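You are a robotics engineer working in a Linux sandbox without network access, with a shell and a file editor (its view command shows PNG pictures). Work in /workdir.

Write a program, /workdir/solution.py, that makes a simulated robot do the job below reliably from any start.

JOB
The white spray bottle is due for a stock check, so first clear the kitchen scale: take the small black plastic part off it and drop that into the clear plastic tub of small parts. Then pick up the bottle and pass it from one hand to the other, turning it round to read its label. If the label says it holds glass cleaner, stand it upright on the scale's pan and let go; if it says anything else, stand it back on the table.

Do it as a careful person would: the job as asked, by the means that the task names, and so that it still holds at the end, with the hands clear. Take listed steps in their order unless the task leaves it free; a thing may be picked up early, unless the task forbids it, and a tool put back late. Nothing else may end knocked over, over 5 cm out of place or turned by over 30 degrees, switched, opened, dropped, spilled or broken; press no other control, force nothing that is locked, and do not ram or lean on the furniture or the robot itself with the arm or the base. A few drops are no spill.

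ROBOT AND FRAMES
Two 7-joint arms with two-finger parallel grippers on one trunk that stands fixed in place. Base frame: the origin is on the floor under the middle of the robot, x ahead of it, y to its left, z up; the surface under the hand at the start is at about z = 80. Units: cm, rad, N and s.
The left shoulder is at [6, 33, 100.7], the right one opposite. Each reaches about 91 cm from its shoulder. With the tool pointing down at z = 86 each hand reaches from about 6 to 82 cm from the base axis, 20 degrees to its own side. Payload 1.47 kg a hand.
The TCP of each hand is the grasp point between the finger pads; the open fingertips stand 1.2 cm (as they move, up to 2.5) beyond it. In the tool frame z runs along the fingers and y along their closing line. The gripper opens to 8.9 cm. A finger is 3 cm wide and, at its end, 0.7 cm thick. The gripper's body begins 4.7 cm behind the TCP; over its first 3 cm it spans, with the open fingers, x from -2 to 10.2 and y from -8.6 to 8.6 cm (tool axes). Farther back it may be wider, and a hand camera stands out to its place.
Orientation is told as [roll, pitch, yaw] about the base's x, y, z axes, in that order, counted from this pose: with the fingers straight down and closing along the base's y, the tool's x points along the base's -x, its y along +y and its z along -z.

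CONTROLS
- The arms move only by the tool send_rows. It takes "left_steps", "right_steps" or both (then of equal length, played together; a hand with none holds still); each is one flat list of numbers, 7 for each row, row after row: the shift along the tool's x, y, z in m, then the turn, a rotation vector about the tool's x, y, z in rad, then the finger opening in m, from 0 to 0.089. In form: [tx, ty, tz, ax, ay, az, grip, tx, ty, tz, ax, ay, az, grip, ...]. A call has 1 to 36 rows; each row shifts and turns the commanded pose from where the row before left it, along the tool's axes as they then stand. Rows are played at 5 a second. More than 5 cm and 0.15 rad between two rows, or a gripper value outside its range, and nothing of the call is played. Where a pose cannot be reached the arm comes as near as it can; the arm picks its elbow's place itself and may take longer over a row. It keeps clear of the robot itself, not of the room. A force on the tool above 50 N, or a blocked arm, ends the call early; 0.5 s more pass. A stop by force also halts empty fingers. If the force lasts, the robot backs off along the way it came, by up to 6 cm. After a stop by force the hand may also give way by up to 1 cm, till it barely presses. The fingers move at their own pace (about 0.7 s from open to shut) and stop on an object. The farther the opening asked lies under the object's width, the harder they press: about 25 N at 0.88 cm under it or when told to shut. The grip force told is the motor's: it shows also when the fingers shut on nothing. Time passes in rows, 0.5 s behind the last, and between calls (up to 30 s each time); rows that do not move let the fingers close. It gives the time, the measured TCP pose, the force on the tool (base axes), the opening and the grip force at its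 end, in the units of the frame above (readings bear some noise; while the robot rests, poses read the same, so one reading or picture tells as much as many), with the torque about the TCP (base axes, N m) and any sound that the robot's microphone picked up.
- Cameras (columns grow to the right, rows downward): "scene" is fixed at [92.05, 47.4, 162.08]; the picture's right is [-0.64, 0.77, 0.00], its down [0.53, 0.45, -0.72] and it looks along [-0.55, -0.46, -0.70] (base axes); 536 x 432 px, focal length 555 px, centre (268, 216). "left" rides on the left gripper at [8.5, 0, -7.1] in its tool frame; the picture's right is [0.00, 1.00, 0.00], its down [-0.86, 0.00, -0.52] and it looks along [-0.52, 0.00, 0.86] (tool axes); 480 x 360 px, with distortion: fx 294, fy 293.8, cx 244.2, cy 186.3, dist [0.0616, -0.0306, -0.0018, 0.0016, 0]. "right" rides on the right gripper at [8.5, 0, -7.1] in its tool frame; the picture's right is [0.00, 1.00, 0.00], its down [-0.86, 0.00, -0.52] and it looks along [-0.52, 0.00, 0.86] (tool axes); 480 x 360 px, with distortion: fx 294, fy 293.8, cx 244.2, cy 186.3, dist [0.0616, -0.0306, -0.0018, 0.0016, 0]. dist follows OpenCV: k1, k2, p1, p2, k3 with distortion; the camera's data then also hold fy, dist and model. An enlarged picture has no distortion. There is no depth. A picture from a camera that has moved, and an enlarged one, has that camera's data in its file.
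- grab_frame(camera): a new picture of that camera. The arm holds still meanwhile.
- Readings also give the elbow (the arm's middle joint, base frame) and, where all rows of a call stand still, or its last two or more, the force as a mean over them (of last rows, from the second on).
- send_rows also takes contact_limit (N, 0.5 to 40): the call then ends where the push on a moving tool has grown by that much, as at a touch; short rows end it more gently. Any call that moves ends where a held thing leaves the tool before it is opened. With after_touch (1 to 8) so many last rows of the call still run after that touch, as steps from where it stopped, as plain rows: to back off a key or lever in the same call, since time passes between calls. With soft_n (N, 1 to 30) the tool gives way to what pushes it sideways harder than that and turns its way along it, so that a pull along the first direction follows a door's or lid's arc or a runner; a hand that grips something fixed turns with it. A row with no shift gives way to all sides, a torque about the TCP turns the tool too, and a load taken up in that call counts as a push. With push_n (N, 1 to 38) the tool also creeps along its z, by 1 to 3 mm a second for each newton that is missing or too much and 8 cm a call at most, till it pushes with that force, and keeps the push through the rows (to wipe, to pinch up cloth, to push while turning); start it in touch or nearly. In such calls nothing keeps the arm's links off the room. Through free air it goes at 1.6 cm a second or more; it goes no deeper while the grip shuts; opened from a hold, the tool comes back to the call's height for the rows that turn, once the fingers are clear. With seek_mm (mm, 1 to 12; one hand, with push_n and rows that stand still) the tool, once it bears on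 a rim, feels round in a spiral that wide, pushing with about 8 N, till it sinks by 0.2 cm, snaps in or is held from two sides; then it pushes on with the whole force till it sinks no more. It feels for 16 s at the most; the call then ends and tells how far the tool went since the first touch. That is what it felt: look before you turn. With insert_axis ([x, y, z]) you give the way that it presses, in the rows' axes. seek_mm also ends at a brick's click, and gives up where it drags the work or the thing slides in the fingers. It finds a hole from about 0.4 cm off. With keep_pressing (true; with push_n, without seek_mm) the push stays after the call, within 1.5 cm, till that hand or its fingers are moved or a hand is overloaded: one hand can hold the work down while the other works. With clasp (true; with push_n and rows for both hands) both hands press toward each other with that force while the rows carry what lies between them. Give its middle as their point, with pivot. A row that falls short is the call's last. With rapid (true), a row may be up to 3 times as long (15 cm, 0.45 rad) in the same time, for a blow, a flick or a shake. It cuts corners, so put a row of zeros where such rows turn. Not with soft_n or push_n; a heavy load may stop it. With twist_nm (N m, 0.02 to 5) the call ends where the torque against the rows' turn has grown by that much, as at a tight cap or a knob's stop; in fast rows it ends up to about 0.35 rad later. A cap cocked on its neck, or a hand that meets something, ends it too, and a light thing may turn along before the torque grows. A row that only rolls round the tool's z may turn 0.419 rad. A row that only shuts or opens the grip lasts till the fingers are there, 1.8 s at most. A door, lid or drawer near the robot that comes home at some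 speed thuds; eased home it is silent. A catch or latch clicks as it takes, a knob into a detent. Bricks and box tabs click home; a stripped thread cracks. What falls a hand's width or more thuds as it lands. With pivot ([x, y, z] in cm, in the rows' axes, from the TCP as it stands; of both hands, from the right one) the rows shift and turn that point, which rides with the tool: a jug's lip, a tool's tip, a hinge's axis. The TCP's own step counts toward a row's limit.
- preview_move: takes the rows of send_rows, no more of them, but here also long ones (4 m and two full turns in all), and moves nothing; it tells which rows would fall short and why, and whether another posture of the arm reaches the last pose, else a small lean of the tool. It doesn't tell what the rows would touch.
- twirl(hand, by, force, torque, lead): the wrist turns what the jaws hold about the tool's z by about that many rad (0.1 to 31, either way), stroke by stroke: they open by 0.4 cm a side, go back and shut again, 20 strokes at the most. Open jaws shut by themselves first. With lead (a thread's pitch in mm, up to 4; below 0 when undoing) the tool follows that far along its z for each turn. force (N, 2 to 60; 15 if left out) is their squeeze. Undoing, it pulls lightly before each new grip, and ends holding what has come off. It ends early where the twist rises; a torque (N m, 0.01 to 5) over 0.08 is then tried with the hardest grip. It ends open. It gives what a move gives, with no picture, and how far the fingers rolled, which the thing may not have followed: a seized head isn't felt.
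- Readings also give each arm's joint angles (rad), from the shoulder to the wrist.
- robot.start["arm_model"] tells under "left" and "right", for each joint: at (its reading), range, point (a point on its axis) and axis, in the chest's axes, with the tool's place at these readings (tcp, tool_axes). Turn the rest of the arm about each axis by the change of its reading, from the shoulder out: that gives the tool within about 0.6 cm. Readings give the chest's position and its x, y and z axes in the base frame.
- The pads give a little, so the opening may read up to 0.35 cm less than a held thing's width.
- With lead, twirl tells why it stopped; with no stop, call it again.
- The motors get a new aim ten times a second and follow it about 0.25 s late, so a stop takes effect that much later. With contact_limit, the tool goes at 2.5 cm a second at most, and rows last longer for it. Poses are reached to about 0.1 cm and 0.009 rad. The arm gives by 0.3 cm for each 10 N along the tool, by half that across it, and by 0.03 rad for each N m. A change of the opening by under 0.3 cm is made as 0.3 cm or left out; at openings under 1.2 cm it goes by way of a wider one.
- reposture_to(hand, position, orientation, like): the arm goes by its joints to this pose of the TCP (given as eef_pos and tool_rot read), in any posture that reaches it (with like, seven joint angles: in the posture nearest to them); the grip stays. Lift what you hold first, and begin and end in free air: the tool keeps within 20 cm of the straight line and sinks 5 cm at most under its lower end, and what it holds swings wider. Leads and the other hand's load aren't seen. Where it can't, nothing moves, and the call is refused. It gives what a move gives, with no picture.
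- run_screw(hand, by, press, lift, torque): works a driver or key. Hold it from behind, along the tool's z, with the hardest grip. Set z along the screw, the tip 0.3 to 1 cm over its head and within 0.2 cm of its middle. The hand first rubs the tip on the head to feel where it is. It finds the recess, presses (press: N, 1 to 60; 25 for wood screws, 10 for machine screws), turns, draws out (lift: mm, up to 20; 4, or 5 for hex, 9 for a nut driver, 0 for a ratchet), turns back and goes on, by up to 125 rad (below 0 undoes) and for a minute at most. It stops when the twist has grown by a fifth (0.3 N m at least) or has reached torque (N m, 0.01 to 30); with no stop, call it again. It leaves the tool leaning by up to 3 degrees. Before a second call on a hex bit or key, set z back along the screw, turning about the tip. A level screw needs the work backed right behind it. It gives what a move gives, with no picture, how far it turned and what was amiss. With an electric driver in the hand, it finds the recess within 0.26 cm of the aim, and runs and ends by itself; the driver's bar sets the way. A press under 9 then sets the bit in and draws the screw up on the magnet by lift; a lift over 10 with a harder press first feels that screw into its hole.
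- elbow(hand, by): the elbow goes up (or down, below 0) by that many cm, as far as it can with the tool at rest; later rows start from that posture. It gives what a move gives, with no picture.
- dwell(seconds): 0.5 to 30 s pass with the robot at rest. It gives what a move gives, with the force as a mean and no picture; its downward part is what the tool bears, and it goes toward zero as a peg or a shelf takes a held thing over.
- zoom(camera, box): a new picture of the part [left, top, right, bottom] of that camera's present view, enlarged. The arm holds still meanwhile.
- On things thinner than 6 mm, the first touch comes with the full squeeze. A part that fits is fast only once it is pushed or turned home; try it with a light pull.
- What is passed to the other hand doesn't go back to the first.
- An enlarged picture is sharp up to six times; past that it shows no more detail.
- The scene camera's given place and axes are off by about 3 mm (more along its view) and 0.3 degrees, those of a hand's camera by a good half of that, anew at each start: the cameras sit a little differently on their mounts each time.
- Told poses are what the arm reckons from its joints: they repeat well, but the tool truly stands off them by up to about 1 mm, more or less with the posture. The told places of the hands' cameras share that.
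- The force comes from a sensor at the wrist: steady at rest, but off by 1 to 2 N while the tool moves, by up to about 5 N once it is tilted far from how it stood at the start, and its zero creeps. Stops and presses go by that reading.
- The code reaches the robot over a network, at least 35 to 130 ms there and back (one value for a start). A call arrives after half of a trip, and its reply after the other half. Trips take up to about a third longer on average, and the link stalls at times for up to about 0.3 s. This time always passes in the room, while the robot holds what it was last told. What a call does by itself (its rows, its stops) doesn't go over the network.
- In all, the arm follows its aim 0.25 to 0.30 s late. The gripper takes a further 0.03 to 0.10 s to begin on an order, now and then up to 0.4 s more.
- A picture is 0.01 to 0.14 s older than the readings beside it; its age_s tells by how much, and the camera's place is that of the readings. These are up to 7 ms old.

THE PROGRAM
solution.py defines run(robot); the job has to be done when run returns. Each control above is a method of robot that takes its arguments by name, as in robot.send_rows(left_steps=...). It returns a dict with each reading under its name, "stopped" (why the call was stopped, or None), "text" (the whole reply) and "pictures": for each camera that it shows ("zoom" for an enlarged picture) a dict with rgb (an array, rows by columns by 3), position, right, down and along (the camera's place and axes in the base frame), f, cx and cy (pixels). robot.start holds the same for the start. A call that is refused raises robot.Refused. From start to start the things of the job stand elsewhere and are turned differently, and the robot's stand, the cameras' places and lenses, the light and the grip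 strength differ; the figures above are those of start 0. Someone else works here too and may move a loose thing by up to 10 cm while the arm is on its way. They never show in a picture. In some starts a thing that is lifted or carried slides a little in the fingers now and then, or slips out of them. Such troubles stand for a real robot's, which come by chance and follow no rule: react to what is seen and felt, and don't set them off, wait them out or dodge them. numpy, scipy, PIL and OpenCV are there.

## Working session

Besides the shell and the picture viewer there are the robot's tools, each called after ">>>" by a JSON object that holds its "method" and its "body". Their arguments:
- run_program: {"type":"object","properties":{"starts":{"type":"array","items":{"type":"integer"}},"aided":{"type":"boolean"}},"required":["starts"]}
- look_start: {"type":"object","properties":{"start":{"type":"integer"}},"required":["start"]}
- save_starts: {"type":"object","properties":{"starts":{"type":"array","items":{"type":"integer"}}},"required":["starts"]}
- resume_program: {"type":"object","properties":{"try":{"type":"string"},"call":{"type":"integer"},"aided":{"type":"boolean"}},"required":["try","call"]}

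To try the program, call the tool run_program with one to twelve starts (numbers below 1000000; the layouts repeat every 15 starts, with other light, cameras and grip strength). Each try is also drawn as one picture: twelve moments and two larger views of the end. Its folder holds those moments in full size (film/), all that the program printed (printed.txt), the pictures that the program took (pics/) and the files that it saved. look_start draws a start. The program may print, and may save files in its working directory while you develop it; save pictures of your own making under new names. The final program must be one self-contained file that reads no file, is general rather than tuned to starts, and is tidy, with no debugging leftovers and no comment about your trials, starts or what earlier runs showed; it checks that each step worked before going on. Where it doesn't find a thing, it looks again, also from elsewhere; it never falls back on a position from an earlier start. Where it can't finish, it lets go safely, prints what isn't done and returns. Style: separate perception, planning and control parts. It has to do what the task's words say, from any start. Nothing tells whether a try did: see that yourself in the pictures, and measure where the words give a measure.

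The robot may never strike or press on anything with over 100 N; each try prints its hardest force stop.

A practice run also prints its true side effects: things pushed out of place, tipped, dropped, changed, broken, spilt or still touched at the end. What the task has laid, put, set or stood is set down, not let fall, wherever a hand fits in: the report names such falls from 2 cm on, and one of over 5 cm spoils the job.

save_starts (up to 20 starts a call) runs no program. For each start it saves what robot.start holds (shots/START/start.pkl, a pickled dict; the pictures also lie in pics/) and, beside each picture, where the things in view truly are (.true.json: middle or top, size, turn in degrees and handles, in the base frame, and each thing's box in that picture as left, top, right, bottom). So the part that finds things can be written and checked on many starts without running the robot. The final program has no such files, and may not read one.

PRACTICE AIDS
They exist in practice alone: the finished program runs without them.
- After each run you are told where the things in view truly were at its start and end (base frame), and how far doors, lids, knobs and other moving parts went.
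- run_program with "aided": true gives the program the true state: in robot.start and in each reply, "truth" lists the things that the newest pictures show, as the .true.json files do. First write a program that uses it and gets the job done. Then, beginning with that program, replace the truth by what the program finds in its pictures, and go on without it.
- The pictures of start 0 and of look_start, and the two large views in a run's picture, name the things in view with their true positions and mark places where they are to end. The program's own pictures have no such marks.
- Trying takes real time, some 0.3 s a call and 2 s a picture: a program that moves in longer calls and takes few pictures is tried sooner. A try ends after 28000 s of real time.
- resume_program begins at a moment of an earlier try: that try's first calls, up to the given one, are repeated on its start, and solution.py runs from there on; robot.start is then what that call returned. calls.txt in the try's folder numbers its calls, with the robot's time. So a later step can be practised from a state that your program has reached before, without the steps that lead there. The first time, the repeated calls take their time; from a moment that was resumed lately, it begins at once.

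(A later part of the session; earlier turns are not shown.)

```bash
cd /workdir && cat build.sh && wc -l src/* && cat src/a_head.py && cat src/e_plan.py
```

```text
#!/bin/bash
cd /workdir; cat src/[a-g]_*.py > solution.py
if [ "$1" = harness ]; then cat dev/harness.py >> solution.py; if [ -n "$2" ]; then cat dev/$2.py >> solution.py; fi; fi
python -m py_compile solution.py && wc -l solution.py
  154 src/a_head.py
  399 src/b_percep.py
  219 src/c_bottle.py
  176 src/d_label.py
  310 src/e_plan.py
  207 src/f_ctrl.py
  508 src/g_job.py
 1973 total
"""Stock check of a spray bottle with a two-armed robot.

The right hand clears the black part off the scale into the tub. The left hand
lifts the bottle by its head and turns it before the right hand's camera, which
reads the label. The right hand takes the bottle over by its body and stands it
on the scale (glass cleaner) or back on the table (anything else).

Parts: geometry, perception, planning, control, and the job itself.
Lengths are in cm, angles in rad, forces in N; places are in the base frame.
"""
import functools
import itertools
import string
from collections import namedtuple

import cv2
import numpy as np
from numpy.lib.stride_tricks import sliding_window_view
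from PIL import Image, ImageDraw, ImageFont
from scipy import ndimage
from scipy.sparse.csgraph import connected_components
from scipy.spatial.transform import Rotation

# Sizes of the things.
TABLE_Z = 80.0
SCALE_HALF = (10.85, 8.35)      # from the display's end to the far end, and across
SCALE_CORNER = 2.0
SCALE_Z = TABLE_Z + 1.8
PAN_OFFSET = 1.8                # the pan's middle lies this far beyond the scale's
BUTTON = (-8.6, -5.45)          # the tare button and the display on the scale's top
DISPLAY = (-8.6, 0.0)
PART_RADIUS = 1.2
PART_HEIGHT = 1.3
TUB_RADIUS = 4.45
TUB_FLOOR_RADIUS = 3.4
TUB_Z = TABLE_Z + 4.7
BOTTLE_HEIGHT = 27.0
HEAD_WIDTH = 2.4
BODY_WIDTH = 5.6
WANTED_PRODUCT = "GLASS CLEANER"

# The stretch of table that is searched: x from, x to, y from, y to.
WORK_AREA = (22.0, 96.0, -50.0, 50.0)


class Failure(Exception):
    """The job cannot be carried on."""


# ======================================================================
# Geometry
# ======================================================================

UP = np.array([0.0, 0.0, 1.0])
TOOL_DOWN = np.diag([-1.0, 1.0, -1.0])


def wrap(angle):
    return (angle + np.pi) % (2 * np.pi) - np.pi


def heading(angle):
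    """The level unit vector at this angle from the base's x."""
    return np.array([np.cos(angle), np.sin(angle), 0.0])


def bearing(vector):
    return np.arctan2(vector[1], vector[0])


def turn(rotation_vector):
    return cv2.Rodrigues(np.asarray(rotation_vector, float))[0]


def turn_vector(matrix):
    return Rotation.from_matrix(matrix).as_rotvec()


def at_height(place, z):
    return np.array([place[0], place[1], z])


def flat_distance(a, b):
    return float(np.hypot(a[0] - b[0], a[1] - b[1]))


class Frame(namedtuple("Frame", "origin axes")):
    """A place and three axes (the columns of a matrix)."""

    @classmethod
    def level(cls, origin, yaw):
        return cls(np.asarray(origin, float), turn(UP * yaw))

    @property
    def yaw(self):
        return bearing(self.axes[:, 0])

    @property
    def tilt(self):
        return float(np.arccos(np.clip(self.axes[2, 2], -1.0, 1.0)))

    def place(self, local):
        return self.origin + np.asarray(local, float) @ self.axes.T

    def local(self, points):
        return (np.asarray(points, float) - self.origin) @ self.axes

    def carry(self, inner):
        """Where a frame that is given in this one lies."""
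        return Frame(self.place(inner.origin), self.axes @ inner.axes)

    def relative(self, outer):
        """Another frame, told in this one."""
        return Frame(self.local(outer.origin), self.axes.T @ outer.axes)

    def inverse(self):
        return Frame(-self.origin @ self.axes, self.axes.T)


HAND_CAMERA = Frame(np.array([8.5, 0.0, -7.1]),
                    np.array([[0.0, 1.0, 0.0], [-0.857, 0.0, -0.515], [-0.515, 0.0, 0.857]]).T)
FULL_OPENING = 8.9


def fingertip_reach(opening):
    """How far the fingertips stand beyond the TCP; they advance as they shut."""
    return float(np.interp(opening, (0.0, 2.5, 4.5, 7.0, FULL_OPENING), (2.5, 2.45, 2.28, 1.85, 1.2)))


def finger_corners(opening):
    """Corners of a hull round each finger and its links, in the tool's frame."""
    tip, inner = fingertip_reach(opening) + 0.2, opening / 2 - 0.15
    outline = [(1.7, inner, tip), (1.7, inner + 1.2, tip), (1.9, inner, -4.5), (1.9, inner + 4.0, -4.5)]
    return [np.array([(sx * x, sy * y, z) for x, y, z in outline for sx in (-1, 1)]) for sy in (-1, 1)]


def climb(score, start, steps, halvings):
    """Pattern search for the highest score near start, along one axis at a time or two together."""
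    best = np.array(start, float)
    top = score(best)
    straight = np.diag(steps)
    slanting = [a + sign * b for a, b in itertools.combinations(straight, 2) for sign in (-1, 1)]
    for size in 0.5 ** np.arange(halvings + 1):
        for _ in range(15):
            before = best
            for moves in (straight, slanting):
                for move, sign in itertools.product(moves, (-size, size)):
                    while (value := score(best + sign * move)) > top:
                        best, top = best + sign * move, value
                if best is not before:
                    break
            else:
                break
    return best, top

# ======================================================================
# Planning
# ======================================================================

class Pose(namedtuple("Pose", "place azimuth lean")):
    """A pose of the tool. With no lean the fingers point down and the camera is on the
    azimuth's side; lean swings the fingers toward the azimuth. The azimuth is not
    wrapped, so that it tells which way round the wrist has turned."""

    @classmethod
    def of(cls, frame, near_azimuth):
        azimuth = near_azimuth + wrap(bearing(frame.axes[:, 1]) + np.pi / 2 - near_azimuth)
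        fingers = frame.axes[:, 2]
        return cls(frame.origin, azimuth, np.arctan2(fingers @ heading(azimuth), -fingers[2]))

    @property
    def frame(self):
        out = heading(self.azimuth)
        x = out * np.cos(self.lean) + UP * np.sin(self.lean)
        z = out * np.sin(self.lean) - UP * np.cos(self.lean)
        return Frame(np.asarray(self.place, float), np.column_stack([x, np.cross(z, x), z]))

    def shifted(self, shift):
        return self._replace(place=self.place + np.asarray(shift, float))

    def drawn_back(self, distance):
        return self.shifted(-distance * self.frame.axes[:, 2])

    def withdrawn(self, distance):
        """Away from what stands between the fingers: level if the tool leans far, else along the fingers."""
        if abs(self.lean) < 0.6:
            return self.drawn_back(distance)
        return self.shifted(-distance * np.sign(self.lean) * heading(self.azimuth))

    def at_height(self, z):
        return self._replace(place=at_height(self.place, z))

    def toward(self, other, share):
        return Pose(*(a + (b - a) * share for a, b in zip(self, other)))

    def steps_to(self, other, step, turn_step):
        """How many steps of this length or turn the way to another pose takes."""
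        swing = np.hypot(other.azimuth - self.azimuth, other.lean - self.lean)
        return max(np.linalg.norm(other.place - self.place) / step, swing / turn_step)


def pose_error(frame, pose):
    """The distance between a frame and a pose, a tenth of a rad counting as 1.5 cm."""
    step = frame.relative(pose.frame)
    return float(np.linalg.norm(step.origin) + 15.0 * np.linalg.norm(turn_vector(step.axes)))


def approaching(way, distance):
    """A way, led in by a pose to look from."""
    return [way[0].drawn_back(distance), *way]


def camera_pose(eye, azimuth, lean):
    """The tool's pose that puts its camera at this place."""
    pose = Pose(np.zeros(3), azimuth, lean)
    return pose.shifted(eye - pose.frame.place(HAND_CAMERA.origin))


HAND_BALLS = np.array([   # x, y, z in the tool's frame, and radius
    (0, -3.5, 0, 2.2), (0, 3.5, 0, 2.2), (0, -5.8, -5.5, 2.8), (0, 5.8, -5.5, 2.8),
    (0, -2, -9, 4.5), (0, 2, -9, 4.5), (8.5, 0, -7.8, 2.3), (-5, 0, -9, 2.8),
    (0, 0, -15, 4.5), (0, 0, -20, 4.8), (0, 0, -25, 5.2)])
LINK_RADIUS = 5.5


class ArmModel:
    """The kinematics of one arm, to try ways out before they are moved."""

    def __init__(self, start, side):
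        model = start["arm_model"][side]
        chest = Frame(np.array(start["chest position"], float), np.array(start["chest axes"], float).T)
        self.rest, self.limits = np.array(model["at"]), np.array(model["range"])
        self.points = chest.place(model["point"])
        axes = np.array(model["axis"]) @ chest.axes.T
        self.axes = axes / np.linalg.norm(axes, axis=1, keepdims=True)
        self.tool = chest.carry(Frame(np.array(model["tcp"]), np.array(model["tool_axes"]).T))
        self.shoulder = self.points[0]

    def forward(self, joints):
        """The tool's frame, and a point and the axis of each joint."""
        moved = Frame(np.zeros(3), np.eye(3))
        points, axes = [], []
        for point, axis, change in zip(self.points, self.axes, joints - self.rest):
            points.append(moved.place(point))
            axes.append(moved.axes @ axis)
            rotation = turn(axis * change)
            moved = moved.carry(Frame(point - rotation @ point, rotation))
        return moved.carry(self.tool), np.array(points), np.array(axes)

    def solve(self, joints, goal):
        """Joint angles near the given ones that bring the tool to the goal, or None."""
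        for _ in range(30):
            tool, points, axes = self.forward(joints)
            error = np.r_[(goal.origin - tool.origin) / 30, turn_vector(goal.axes @ tool.axes.T)]
            if np.linalg.norm(error) < 0.004:
                return joints
            jacobian = np.vstack([np.cross(axes, tool.origin - points).T / 30, axes.T])
            change = jacobian.T @ np.linalg.solve(jacobian @ jacobian.T + 0.002 * np.eye(6), error)
            joints = np.clip(joints + change * min(1.0, 0.3 / np.abs(change).max()), *self.limits.T)
        return None

    def balls(self, joints):
        """Balls that hold the hand and the forearm: their middles and radii."""
        tool, points, _ = self.forward(joints)
        forearm = np.linspace(points[3], points[5], 7)
        return (np.vstack([tool.place(HAND_BALLS[:, :3]), forearm]),
                np.r_[HAND_BALLS[:, 3], np.full(len(forearm), LINK_RADIUS)])

    def clearance(self, joints, way, obstacle):
        """The least gap to the obstacle's points along a way of poses; None if out of reach."""
        gap = np.inf
        for first, second in zip(way, way[1:]):
            count = int(first.steps_to(second, 4.0, 0.25)) + 1
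            for k in range(1, count + 1):
                joints = self.solve(joints, first.toward(second, k / count).frame)
                if joints is None:
                    return None
                if obstacle is not None:
                    middles, radii = self.balls(joints)
                    gaps = np.linalg.norm(middles[:, None] - obstacle, axis=-1).min(axis=1) - radii
                    gap = min(gap, gaps.min())
            if abs(joints[-1]) > self.limits[-1, 1] - 0.15:
                return None
        return gap

    def choose(self, joints, start, ways, bottle=None):
        """The first way that is in reach and well clear of the bottle, else the clearest."""
        obstacle = None if bottle is None else bottle.place(PIECE_CORNERS)
        best, widest = None, 0.0
        for way in ways:
            gap = self.clearance(joints, [start, *way], obstacle)
            if gap is not None and gap > widest:
                best, widest = way, gap
            if widest > 3.5:
                break
        return best


def turns_near(azimuth, period, near):
    """Azimuths a whole number of periods from the given one, the nearest first."""
    first = azimuth + period * np.round((near - azimuth) / period)
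    return sorted((first + k * period for k in range(-2, 3)), key=lambda a: abs(a - near))


# The black part's way from the scale into the tub.

PART_OPENING = 4.6
FINGER_HALF_WIDTH = 1.5
TIP_CLEARANCE = 0.3
TUB_CONTENTS_Z = TABLE_Z + 1.7
CARRY_Z = TUB_Z + 4.2


def part_grip(part, azimuth, lean):
    """Upright fingers hold the part toward the camera, so that it can be let go near the
    tub's wall; leaning ones hold it by their lower corners."""
    pose = Pose(np.zeros(3), azimuth, lean)
    corner = pose.frame.place((-FINGER_HALF_WIDTH, 0.0, fingertip_reach(2 * PART_RADIUS)))
    ahead = np.interp(lean, (0.0, 0.3, 0.6), (2.0, 0.9, 0.5))
    return pose.shifted(part - ahead * heading(azimuth) + UP * (TIP_CLEARANCE - PART_HEIGHT / 2) - corner)


def finger_obstacles(scale, tub, clutter):
    """Points of all that the fingers are to keep off: the tare button, the tub's wall and the clutter."""
    button = [scale.place(circle(radius, 24) + (*BUTTON, 1.0)) for radius in (0.4, 0.8, 1.2)]
    wall = [at_height(tub, z) + circle(np.interp(z, (TABLE_Z, TUB_Z), (TUB_FLOOR_RADIUS, TUB_RADIUS)), 96)
            for z in np.linspace(TABLE_Z + 1.0, TUB_Z, 4)]
    return np.vstack([*button, *wall, clutter])


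def part_approaches(part, shoulder, obstacles, tub, tried_grips):
    """Ways to the part, each a pose to look from and the grip. The best come first: upright,
    off the obstacles, not looking through the tub, and unlike the grips that were tried in vain."""
    outward = bearing(part - shoulder)

    def cost(grip):
        x, y, z = grip.frame.local(obstacles).T
        back = fingertip_reach(PART_OPENING) - z
        hits = (back > 0) & (np.abs(x) < FINGER_HALF_WIDTH + 0.3) & (np.abs(y) < PART_OPENING / 2 + 1.1 + 0.4 * back)
        sight = np.linspace(part, grip.frame.place(HAND_CAMERA.origin), 20)
        hidden = any(flat_distance(point, tub) < TUB_RADIUS + 0.6 and point[2] < TUB_Z + 0.3 for point in sight)
        repeats = sum(pose_error(grip.frame, tried) < 4.0 for tried in tried_grips)
        return hits.sum() + 25 * (hidden + repeats) + 8.0 * grip.lean + abs(grip.azimuth - outward)

    grips = [part_grip(part, outward + swing, lean)
             for lean in (0.0, 0.3, 0.5, 0.7) for swing in np.linspace(-1.6, 1.6, 11)]
    return (approaching([grip], 8.0) for grip in sorted(grips, key=cost))


def tub_approaches(tub, shoulder):
    """Ways to the tub with the least lean first: a pose to look from, and two beyond the
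    tub's middle that prove that all of the tub is in reach."""
    outward = bearing(tub - shoulder)
    for lean in np.arange(0.1, 1.15, 0.1):
        for swing in (0.0, 0.3, 0.6, -0.3):
            over = Pose(at_height(tub, CARRY_Z), outward + swing, lean)
            beyond = over.shifted(heading(outward) * 2.0)
            look = over.shifted(UP * 1.0 - heading(over.azimuth) * (8.0 - 5.0 * lean))
            yield [look, beyond, beyond.at_height(TUB_Z)]


def fingers_fit_in_tub(pose, opening, tub):
    tip, half = fingertip_reach(opening), opening / 2
    edges = pose.frame.place([(sx * FINGER_HALF_WIDTH, sy * (half + 0.7 + 0.15 * back), tip - back)
                              for sx in (-1, 1) for sy in (-1, 1) for back in np.arange(0, 6, 0.5)])
    low = edges[edges[:, 2] < TUB_Z + 0.4]
    wall = np.interp(low[:, 2], (TABLE_Z, TUB_Z), (TUB_FLOOR_RADIUS, TUB_RADIUS - 0.4)) - 0.2
    return bool(np.all(np.linalg.norm(low[:, :2] - tub[:2], axis=1) < wall) and np.all(low[:, 2] > TUB_CONTENTS_Z))


def release_ways(tub, contents, part_offset, opening, approach):
    """Ways to let the part go, each a pose over the tub and one in it. The best come first:
    low, and over a patch of the floor that is free of the tub's contents."""
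    held = np.array([part_offset, 0.0, fingertip_reach(2 * PART_RADIUS) + TIP_CLEARANCE])
    offsets = np.vstack([np.zeros(3)] + [circle(radius, 24) for radius in (0.6, 1.0, 1.3, 1.6, 1.9)])
    options = []
    for offset, swing in itertools.product(offsets, (0.0, 0.25, -0.25)):
        gaps = np.linalg.norm(contents[:, :2] - (tub + offset)[:2], axis=1) - PART_RADIUS
        crowding = contents[:, 2] @ np.exp(-(np.maximum(gaps, 0.0) / 0.6) ** 2)
        turned = Pose(np.zeros(3), approach.azimuth + swing, approach.lean)
        for height in np.arange(1.6, 6.5, 0.2):
            pose = turned.shifted(at_height(tub + offset, TABLE_Z + height) - turned.frame.place(held))
            if fingers_fit_in_tub(pose, opening, tub):
                options.append((crowding + 0.03 * height + 0.01 * abs(swing), pose))
                break
    return ([pose.at_height(CARRY_Z), pose] for _, pose in sorted(options, key=lambda option: option[0]))


# The bottle's way.

HEAD_GRIP_Z = 24.9          # heights of the grips above the bottle's foot
BODY_GRIP_Z = 8.5
NECK_GRIP = np.array([-0.35, 0.0, 18.6])     # a little away from the trigger
NECK_OPENING = 5.0
BODY_GRIP_SHORT = 1.3       # the TCP stops this far short of the bottle's axis
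BODY_GRIP_LEAN = 1.4
LIFT = 3.0
APPROACH = np.pi / 2        # the taking hand comes from the right
SAFE_Z = TABLE_Z + BOTTLE_HEIGHT + 9.0


def handover_spot(scale):
    """The bottle's foot at the handover: over the bare table to the left of the scale."""
    x = np.clip(scale.origin[0] - 3.0, 42.0, 52.0)
    return np.array([x, scale.origin[1] + 24.0, TABLE_Z + LIFT])


def reading_pose(spot, distance=26.0):
    """The taking hand held level, its camera looking at all of the bottle."""
    return camera_pose(spot - heading(APPROACH) * distance + UP * 24.0, APPROACH, np.pi / 2)


def watching_pose(target):
    """The giving hand out of the way, its camera on the bottle's face around the target."""
    return camera_pose(at_height(target - heading(-0.2) * 28.0, SAFE_Z + 4.0), np.pi - 0.2, -0.3)


def head_grip(bottle, azimuth):
    return Pose(bottle.place(UP * HEAD_GRIP_Z), azimuth, 0.0)


def body_grip(bottle, near_azimuth):
    """The grip across the body's thickness, from the side away from the trigger."""
    local = Pose(np.array([-BODY_GRIP_SHORT, 0.0, BODY_GRIP_Z]), 0.0, BODY_GRIP_LEAN)
    return Pose.of(bottle.carry(local.frame), near_azimuth)


def carrying_pose(in_hand, foot, azimuth):
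    """The tool's pose at which a bottle, held as in_hand, is upright with its foot at this place."""
    neck = in_hand.axes[:, 2]
    pose = Pose(np.zeros(3), azimuth, np.arctan2(neck[0], -neck[2]))
    return pose.shifted(foot - pose.frame.place(in_hand.origin))


def carrying_ways(in_hand, foot, goals, azimuth):
    """Ways that lift the bottle a little and bring it over a goal, only just clear of the scale's top."""
    height = SCALE_Z + 1.5
    raised = carrying_pose(in_hand, at_height(foot, max(height, foot[2] + 0.7)), azimuth)
    for goal, swing in itertools.product(goals, (0.0, -0.3, 0.3, -0.6, 0.6, -1.2, 1.2)):
        yield [raised, carrying_pose(in_hand, at_height(goal, height), azimuth + swing)]


def raising_way(bottle, azimuth, lean, swing):
    """Poses that take a lying bottle by its neck and tip it up over the edge of its foot,
    turning it by swing about the vertical meanwhile."""
    grip = Pose(bottle.place(NECK_GRIP), azimuth, lean).drawn_back(1.0)
    edge = bottle.place((*(-np.round(bottle.axes[2, :2]) * BODY_HALF), 0.0))
    hinge = np.cross(bottle.axes[:, 2], UP)
    hinge *= bottle.tilt / np.linalg.norm(hinge)
    way = [grip]
    for share in np.linspace(0.0, 1.0, 7)[1:]:
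        rotation = turn(UP * swing * share ** 2) @ turn(hinge * share)
        tool = Frame(edge + UP * share + rotation @ (grip.place - edge), rotation @ grip.frame.axes)
        way.append(Pose.of(tool, way[-1].azimuth))
    return way


def raising_choices(bottle, near_azimuth):
    """Azimuth, lean and swing for raising_way; the hand leans over the head as far as its camera lets it."""
    headward = bearing(bottle.axes[:, 2])
    for swing in (0.0, 0.7, -0.7, 1.4, -1.4, 2.1, -2.1):
        for azimuth in turns_near(headward, np.pi, near_azimuth)[:3]:
            leans = (-0.3, 0.0) if np.cos(azimuth - headward) > 0 else (0.6, 0.3, 0.0)
            yield from ((azimuth, lean, swing) for lean in leans)
```

```bash
cd /workdir && cat src/f_ctrl.py
```

```text
# ======================================================================
# Control
# ======================================================================

class Setback(Exception):
    """A step went otherwise than planned and has to be begun again."""


class Slipped(Setback):
    """What a hand held has left it."""


Pace = namedtuple("Pace", "step turn")      # the most that one row shifts and turns
BRISK, STEADY, SLOW, CREEPING = Pace(4.0, 0.13), Pace(2.2, 0.13), Pace(1.0, 0.08), Pace(0.25, 0.03)
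ROWS_PER_CALL = 36
LOAD_CHANGE = 5.0
LEAST_WEIGHT = 2.0
MOST_HALTS = 15
USUAL_JOINTS = np.array([0.9, -0.4, -0.3, 1.9, -0.1, 1.7, -2.5])    # fingers down, azimuth pi


class Link:
    """The robot with its latest readings, and its cameras."""

    def __init__(self, robot):
        self.robot = robot
        self.readings = dict(robot.start)

    def call(self, control, **arguments):
        try:
            reply = getattr(self.robot, control)(**arguments)
        except self.robot.Refused as refusal:
            raise Failure(f"{control} was refused: {refusal}") from refusal
        self.readings.update(reply)
        return reply

    def view(self, picture, camera):
        return View(picture, None if camera == "scene" else self.readings[f"{camera}_grip_width"])

    def look(self, camera):
        return self.view(self.call("grab_frame", camera=camera)["pictures"][camera], camera)

    def look_closer(self, camera, present, points):
        """An enlarged picture of these points; present is the camera's present view."""
        left, top, right, bottom = box = present.box_round(points)
        if min(right - left, bottom - top) < 12:
            return present
        return self.view(self.call("zoom", camera=camera, box=box)["pictures"]["zoom"], camera)


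class Hand:
    """One arm with its gripper."""

    def __init__(self, link, side):
        self.link, self.side = link, side
        self.model = ArmModel(link.robot.start, side)
        self.azimuth = np.pi
        self.opening = FULL_OPENING
        self.held_width = None
        self.empty_force = np.zeros(3)
        self.weight = 0.0

    def read(self, name):
        return self.link.readings[f"{self.side}_{name}"]

    @property
    def frame(self):
        axes = Rotation.from_euler("xyz", self.read("tool_rot")).as_matrix() @ TOOL_DOWN
        return Frame(np.array(self.read("eef_pos"), float), axes)

    @property
    def pose(self):
        return Pose.of(self.frame, self.azimuth)

    def look(self):
        return self.link.look(self.side)

    def choose(self, ways, bottle=None, what="the next pose"):
        way = self.model.choose(np.array(self.read("joint angles")), self.pose, ways, bottle)
        if way is None:
            raise Failure(f"the {self.side} hand has no clear way to {what}")
        return way

    def send(self, rows, **options):
        """Play rows; gives why they were stopped, or None."""
        steps = [float(value) for row in rows for value in row]
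        stopped = self.link.call("send_rows", **{f"{self.side}_steps": steps}, **options)["stopped"]
        if self.held_width is not None and self.read("grip_width") < 0.4 * self.held_width:
            self.held_width = None
            raise Slipped(f"it slipped out of the {self.side} hand")
        return stopped

    def row(self, shift=(0, 0, 0), swing=(0, 0, 0)):
        return [*(np.asarray(shift) / 100), *swing, min(self.opening / 100, 0.089)]

    def travel(self, way, pace, **options):
        """Go through the poses, easing in and out of each; gives why it was stopped, or None."""
        poses, last = [], self.pose
        for goal in way:
            count = int(np.ceil(last.steps_to(goal, *pace)))
            shares = np.cumsum([0.5] + [1.0] * max(count - 1, 0) + [0.5])
            poses += [last.toward(goal, share / shares[-1]) for share in shares]
            last = goal
        frames = [self.frame] + [pose.frame for pose in poses]
        rows = [self.row(step.origin, turn_vector(step.axes))
                for step in (a.relative(b) for a, b in zip(frames, frames[1:]))]
        for first in range(0, len(rows), ROWS_PER_CALL):
            try:
                stopped = self.send(rows[first:first + ROWS_PER_CALL], **options)
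            finally:
                self.follow_azimuth(poses[first:first + ROWS_PER_CALL])
            if stopped:
                return stopped
        return None

    def follow_azimuth(self, poses):
        """Keep count of the wrist's turns, from the planned pose nearest to where the tool got."""
        here = self.frame
        self.azimuth = min(reversed(poses), key=lambda pose: pose_error(here, pose)).azimuth

    def move(self, *way, pace=BRISK):
        """Move through free air, and check that the tool got there."""
        stopped = self.travel(way, pace)
        if not stopped and 0.35 < pose_error(self.frame, way[-1]) < 4.0:
            stopped = self.travel(way[-1:], pace)
        if stopped or pose_error(self.frame, way[-1]) > 1.2:
            raise Setback(f"the {self.side} hand did not get through: {stopped or 'it fell short'}")

    def feel_toward(self, goal, force=4.0):
        """Move slowly until the goal or a touch; gives whether it touched."""
        return bool(self.travel([goal], SLOW, contact_limit=force))

    def carry(self, *way):
        """Move slowly with a heavy load. The hand halts whenever the force on it changes,
        and goes on only if it still bears the load and has met nothing."""
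        for goal in way:
            for _ in range(MOST_HALTS):
                halted = self.travel([goal], SLOW, contact_limit=LOAD_CHANGE)
                if not self.bears_load:
                    raise Setback(f"the load has come off the {self.side} hand")
                if np.linalg.norm(self.added_force[:2]) > LOAD_CHANGE:
                    raise Setback(f"the {self.side} hand's load has met something")
                if not halted:
                    break
            else:
                raise Setback(f"the {self.side} hand's load does not get through")

    def lower_load(self, depth):
        """Lower the load by this much at most, until what is under it bears it or halts it twice."""
        goal = self.pose.shifted(-depth * UP)
        for _ in range(MOST_HALTS):
            height = self.pose.place[2]
            halted = self.travel([goal], CREEPING, contact_limit=max(0.6 * self.weight, 3.0))
            if not self.bears_load or halted and height - self.pose.place[2] < 0.1:
                return
            if not halted:
                break
        raise Setback(f"the {self.side} hand's load did not touch down")

    def set_fingers(self, opening):
        self.opening = opening
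        if self.send([self.row()] * 2):
            self.send([self.row()] * 2)

    def open(self, opening=FULL_OPENING):
        self.held_width = None
        self.set_fingers(min(opening, FULL_OPENING))

    def grip(self, least, most):
        """Shut the fingers, and check that they hold something of this width."""
        self.empty_force = np.array(self.read("force"))
        self.set_fingers(0.0)
        width = self.read("grip_width")
        if not least <= width <= most:
            raise Setback(f"the {self.side} hand shut on {width:.1f} cm, not on what it was to take")
        self.held_width = width

    @property
    def added_force(self):
        """The force that has come onto the hand since it gripped."""
        return np.array(self.read("force")) - self.empty_force

    def weigh_load(self):
        self.weight = -self.added_force[2]
        if self.weight < LEAST_WEIGHT:
            raise Setback(f"the {self.side} hand bears no load")

    @property
    def bears_load(self):
        return -self.added_force[2] > max(0.65 * self.weight, LEAST_WEIGHT)

    def take_usual_posture(self):
        """If the arm's joints stand far from their usual angles, go to those, high over the table."""
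        if np.abs(self.read("joint angles") - USUAL_JOINTS).max() > 1.5:
            high = self.pose._replace(place=self.model.shoulder + (32.0, 0.0, 24.0))
            self.rise()
            self.move(high)
            self.link.call("reposture_to", hand=self.side, position=high.place.tolist(),
                           orientation=[0.0, 0.0, 0.0], like=USUAL_JOINTS.tolist())
            self.azimuth = np.pi

    def rise(self, z=SAFE_Z):
        """Go up to this height; a tool that leans far comes more upright on the way, which eases the reach."""
        if self.pose.place[2] < z - 0.5:
            risen = self.pose.at_height(z)
            self.move(risen._replace(lean=np.clip(risen.lean, -0.3, 0.6)) if z >= SAFE_Z else risen)
```

```bash
cd /workdir && sed -n 1,330p src/g_job.py
```

```text
# ======================================================================
# The job
# ======================================================================

TRIES = 5

SURVEY_POSES = [    # of the left and of the right hand
    (Pose(np.array([32.0, 24.0, 124.0]), np.pi, 0.0), Pose(np.array([48.0, -22.0, 118.0]), 0.4, 0.5)),
    (Pose(np.array([42.0, 34.0, 124.0]), np.pi, -0.2), Pose(np.array([62.0, -10.0, 118.0]), 0.5, 0.7)),
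    (Pose(np.array([30.0, 12.0, 128.0]), np.pi, 0.2), Pose(np.array([46.0, -32.0, 118.0]), 1.0, 0.9))]
PARKING_POSES = {"left": Pose(np.array([30.0, 48.0, 122.0]), np.pi, 0.0),
                 "right": Pose(np.array([42.0, -38.0, 118.0]), 0.8, 0.6)}


class StockCheck:
    def __init__(self, robot):
        self.link = Link(robot)
        self.left, self.right = Hand(self.link, "left"), Hand(self.link, "right")
        self.scene = self.link.view(robot.start["pictures"]["scene"], "scene")
        self.scale = self.tub = self.bottle = None
        self.first_views = []       # the table before anything was done on it
        self.lost_at = None         # where the part was last known, if not on the scale
        self.clutter = np.empty((0, 3))
        self.tried_grips = []
        self.bottle_home = None
        self.holder = None          # the hand that has the bottle, and the bottle in its frame
        self.in_hand = self.as_gripped = None
        self.passed = False
        self.faces_read = []        # the lines of print on each
        self.still_to_do = ["put the black part into the tub", "pass the bottle over and read its label",
                            "stand the bottle down"]

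    def run(self):
        self.survey()
        self.persist(self.clear_scale, self.free_right_hand)
        self.report("The black part is in the tub.")
        self.persist(self.inspect_and_pass_bottle, self.free_hands)
        self.report(f"The bottle is passed over. {self.label_verdict()}")
        self.persist(self.stand_bottle, self.free_hands)
        self.report(f"The bottle stands on the {'scale' if self.is_wanted_product() else 'table'}.")

    def report(self, message):
        self.still_to_do.pop(0)
        print(message)

    def persist(self, step, recover):
        for attempt in range(TRIES):
            try:
                if attempt > 0:
                    recover()
                return step()
            except Setback as setback:
                print(f"Setback: {setback}.")
        raise Failure(f"it went wrong {TRIES} times")

    # ---- Looking round

    def look_round(self):
        """Pictures of all three cameras, from one set of viewpoints after another."""
        for left_pose, right_pose in SURVEY_POSES:
            for hand in (self.left, self.right):
                hand.rise()
            self.left.move(left_pose)
            self.right.move(right_pose)
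            self.scene = self.link.look("scene")
            yield [self.scene, self.left.look(), self.right.look()]

    def survey(self):
        for hand in (self.left, self.right):
            hand.take_usual_posture()
        for views in self.look_round():
            self.first_views += views
            self.scale = self.scale or find_scale(views)
            self.bottle = self.bottle or find_standing_bottle(views)
            if self.tub is None:
                self.tub = find_tub(views)
            if self.scale and self.bottle and self.tub is not None:
                return
        things = (("scale", self.scale), ("bottle", self.bottle), ("tub", self.tub))
        raise Failure("could not find the " + " and the ".join(n for n, found in things if found is None))

    def scene_close_up(self, bottle):
        margin = np.array(list(itertools.product((-4.0, 4.0), repeat=3)))
        return self.link.look_closer("scene", self.scene, bottle.place(PIECE_CORNERS[::4])[:, None] + margin)

    def update_standing_bottle(self):
        """Check with the fixed camera and the idle hand's that the bottle stands where it did."""
        views = [self.link.look("scene"), self.left.look()]
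        self.bottle = find_standing_bottle(views, area_round(self.bottle.origin, 14.0)) or self.bottle

    # ---- The black part

    def clear_scale(self):
        part = self.locate_part()
        if part is not None:
            self.pick_part(part)
            self.drop_part_in_tub()

    def locate_part(self):
        """Where the part lies; None if it has fallen into the tub."""
        if self.lost_at is not None:
            part = self.look_for_fallen_part()
            if part is not None:
                return None if flat_distance(part, self.tub) < TUB_RADIUS else part
        else:
            part = find_part_on_scale(self.first_views[-3:], self.scale)
            if part is not None:
                return part
        for views in self.look_round():
            self.scale = find_scale(views, self.scale) or self.scale
            part = find_part_on_scale(views, self.scale)
            if part is None:
                part = find_fallen_part(views[-1], self.first_views, self.scale.origin, 35.0)
            if part is not None:
                return part
        raise Failure("could not find the black part")

    def look_for_fallen_part(self):
        over = at_height(self.lost_at, TABLE_Z + 27.0)
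        outward = bearing(over - self.right.model.shoulder)
        ways = ([camera_pose(over - heading(outward) * short, outward + swing, lean)]
                for short in (0.0, 6.0, 12.0) for lean in (0.55, 0.8) for swing in (0.0, 0.5))
        self.right.move(*self.right.choose(ways, self.bottle, "where the part fell"))
        return self.part_in(self.right.look(), self.lost_at, 20.0)

    def part_in(self, view, near, reach):
        """The part in one picture, be it on the scale or beside it."""
        if on_scale(self.scale, near, margin=reach):
            self.scale = find_scale([view], self.scale) or self.scale
            part = find_part_on_scale([view], self.scale)
            if part is not None:
                return part
        part = find_fallen_part(view, self.first_views, near, reach)
        if part is not None:
            self.clutter = find_clutter(view, part)
        return part

    def pick_part(self, part):
        hand = self.right
        hand.open(PART_OPENING)
        for _ in range(TRIES):
            obstacles = finger_obstacles(self.scale, self.tub, self.clutter)
            ways = part_approaches(part, hand.model.shoulder, obstacles, self.tub, self.tried_grips)
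            above, grip = hand.choose(ways, self.bottle, "the black part")
            hand.move(above)
            self.lost_at = part
            part = self.part_in(hand.look(), part, 13.0)
            if part is None:
                raise Setback("the black part is not where it was")
            if flat_distance(part, self.lost_at) > 2.0:
                continue
            grip = part_grip(part, grip.azimuth, grip.lean)
            hand.move(grip.drawn_back(3.0), pace=STEADY)
            blocked = hand.feel_toward(grip) and pose_error(hand.frame, grip) > 0.5
            self.tried_grips.append(grip)
            if not blocked and part_is_at(hand.look(), part):
                break
            print("The black part is not between the fingers; looking again.")
            hand.move(grip.drawn_back(8.0), pace=STEADY)
        else:
            raise Setback("the fingers do not get round the black part")
        hand.grip(0.8, 3.3)
        hand.move(grip.drawn_back((CARRY_Z - grip.place[2]) / np.cos(grip.lean)), pace=STEADY)

    def drop_part_in_tub(self):
        hand = self.right
        self.update_standing_bottle()
        for attempt in range(TRIES):
            look = hand.choose(tub_approaches(self.tub, hand.model.shoulder), self.bottle, "the tub")[0]
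            hand.move(look, pace=STEADY)
            before, expected = hand.look(), self.tub
            self.tub = self.locate_tub(before)
            if flat_distance(self.tub, expected) > 2.0:
                continue
            opening = max(hand.read("grip_width"), 2 * PART_RADIUS) + 0.7
            contents = find_tub_contents(before, self.tub)
            ways = release_ways(self.tub, contents, held_part_offset(before), opening, look)
            over, release = hand.choose(ways, self.bottle, "the tub's floor")
            hand.move(over, pace=STEADY)
            hand.feel_toward(release, force=2.5)
            low_enough = hand.pose.place[2] < release.place[2] + 1.0 + attempt
            if low_enough and tub_is_at(hand.look(), self.tub):
                break
            print("The fingers are not well in the tub; looking again.")
            hand.move(over, pace=STEADY)
        else:
            raise Failure("the fingers do not get into the tub")
        self.lost_at = self.tub
        hand.open(opening)
        hand.move(over, look, pace=STEADY)
        after, was = hand.look(), self.tub
        self.tub = self.locate_tub(after)
        if not tub_has_gained_part(before, was, after, self.tub):
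            raise Setback("the black part does not show in the tub")

    def locate_tub(self, view):
        tub = find_tub([view], self.tub)
        if tub is None:
            tub = find_tub([view, self.link.look("scene"), self.left.look()])
        if tub is None:
            raise Failure("could not find the tub again")
        return tub

    def free_right_hand(self):
        """After a setback with the part: note where it was lost, and get clear with open fingers."""
        hand = self.right
        if hand.held_width is not None:
            return
        if hand.opening == 0.0:
            self.lost_at = hand.pose.place
        hand.rise(CARRY_Z + 2.0)
        hand.open(PART_OPENING)

    # ---- Taking up the bottle

    def locate_bottle(self, hand):
        """Find the bottle with this hand's camera and the fixed one, else by further looks."""
        self.scene = self.link.look("scene")
        bottle = find_bottle([self.scene, hand.look()], area_round(self.bottle.origin, 20.0), self.scale)
        if bottle is None:
            found = (find_bottle(views, WORK_AREA, self.scale) for views in self.look_round())
            bottle = next(filter(None, found), None)
            self.make_room_for(hand)
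        if bottle is None:
            raise Failure("could not find the bottle")
        self.bottle = bottle

    def locate_upright_bottle(self, hand):
        self.locate_bottle(hand)
        if is_lying(self.bottle):
            self.stand_fallen_bottle_up(hand)
            self.locate_bottle(hand)
        if is_lying(self.bottle):
            raise Setback("the bottle does not stay upright")

    def make_room_for(self, hand):
        other = self.left if hand is self.right else self.right
        other.rise()
        other.move(PARKING_POSES[other.side])

    def bottle_stays(self, hand, tolerance):
        """Measure the resting bottle anew; gives whether it is where it was."""
        was, view = self.bottle, hand.look()
        fit = fit_lying_bottle([view], was) if is_lying(was) else fit_standing_bottle([view], was)
        now = fit.frame if fit.trusted else find_bottle(
            [view, self.link.look("scene")], area_round(was.origin, 16.0), self.scale)
        if now is None or is_lying(now) != is_lying(was):
            raise Setback("the bottle is not where it was")
        self.bottle = now
        change = was.relative(now)
        return np.linalg.norm(change.place(COLLAR) - COLLAR) < tolerance and \
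            np.linalg.norm(turn_vector(change.axes)) < 0.2 * tolerance

    def lift_bottle(self, hand):
        """Take the standing bottle by its head from above and lift it off."""
        for _ in range(TRIES):
            hand.rise()
            grips = (head_grip(self.bottle, azimuth)
                     for azimuth in turns_near(self.bottle.yaw, np.pi, hand.pose.azimuth))
            above, grip = hand.choose((approaching([grip], 10.0) for grip in grips), what="the bottle's head")
            hand.move(above)
            if self.bottle_stays(hand, 1.5):
                grip = head_grip(self.bottle, turns_near(self.bottle.yaw, np.pi, grip.azimuth)[0])
                hand.move(grip.drawn_back(5.0), pace=STEADY)
                touched = hand.feel_toward(grip)
                if self.bottle_stays(hand, 0.9) and not touched:
                    break
                print("The bottle's head is not between the fingers; looking again.")
        else:
            raise Setback("the bottle keeps moving")
        hand.grip(HEAD_WIDTH - 0.6, HEAD_WIDTH + 1.1)
        self.note_grip(hand, self.bottle)
        hand.move(hand.pose.shifted(UP * LIFT), pace=SLOW)
        hand.weigh_load()

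    def stand_fallen_bottle_up(self, hand):
        """Tip the lying bottle up by its neck, and stand it on the bare table."""
        print("The bottle has fallen over; standing it up.")
        self.make_room_for(hand)
        hand.rise()
        hand.open(NECK_OPENING)
        for _ in range(TRIES):
            choices = raising_choices(self.bottle, hand.pose.azimuth)
            above, grip, *_, upright = hand.choose(
                (approaching(raising_way(self.bottle, *choice), 12.0) for choice in choices),
                what="the bottle's neck")
            hand.move(above)
            if self.bottle_stays(hand, 0.8):
                break
        azimuth = turns_near(bearing(self.bottle.axes[:, 2]), np.pi, grip.azimuth)[0]
        grip, *arc = raising_way(self.bottle, azimuth, grip.lean, upright.azimuth - azimuth)
        hand.move(grip.drawn_back(6.0), pace=STEADY)
        if hand.feel_toward(grip) and pose_error(hand.frame, grip) > 1.2:
            raise Setback("the fingers do not get round the bottle's neck")
        hand.grip(2.2, 4.2)
        self.note_grip(hand, self.bottle)
        hand.move(*arc, arc[-1].shifted(UP * 2.0), pace=SLOW)
        hand.weigh_load()
        self.measure_held_bottle([hand.look(), self.scene_close_up(self.held_bottle())])
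        self.carry_bottle(handover_spot(self.scale))
        self.set_bottle_down()

    # ---- The bottle in the hand

    def note_grip(self, hand, bottle):
        self.holder = hand
        self.in_hand = self.as_gripped = hand.frame.relative(bottle)

    def held_bottle(self):
        return self.holder.frame.carry(self.in_hand)

    def measure_held_bottle(self, views):
        """Find how far the bottle has slid and swung between the pads."""
        tool = self.holder.frame
        fit = fit_bottle(views, self.held_bottle(), tool.axes[:, ::2].T, tool.axes[:, 1],
                         pivot=self.in_hand.local(np.zeros(3)), reaches=(2.4, 1.2, 0.4))
        if fit.trusted:
            self.in_hand = tool.relative(fit.frame)

    def renew_worn_grip(self):
        """Put the bottle down if it has slid too far in the fingers, so that it is taken anew."""
        slide = np.linalg.norm(self.in_hand.inverse().origin - self.as_gripped.inverse().origin)
        if slide > (1.8 if self.holder.held_width < BODY_WIDTH - 1.5 else 4.0):
            self.set_bottle_down_nearby()
            raise Setback("the bottle slid too far in the fingers")

    def turn_bottle(self, spot, yaw, period):
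        """Bring the held bottle upright over the spot, its nozzle at this yaw or a period from it."""
        hand = self.holder
```

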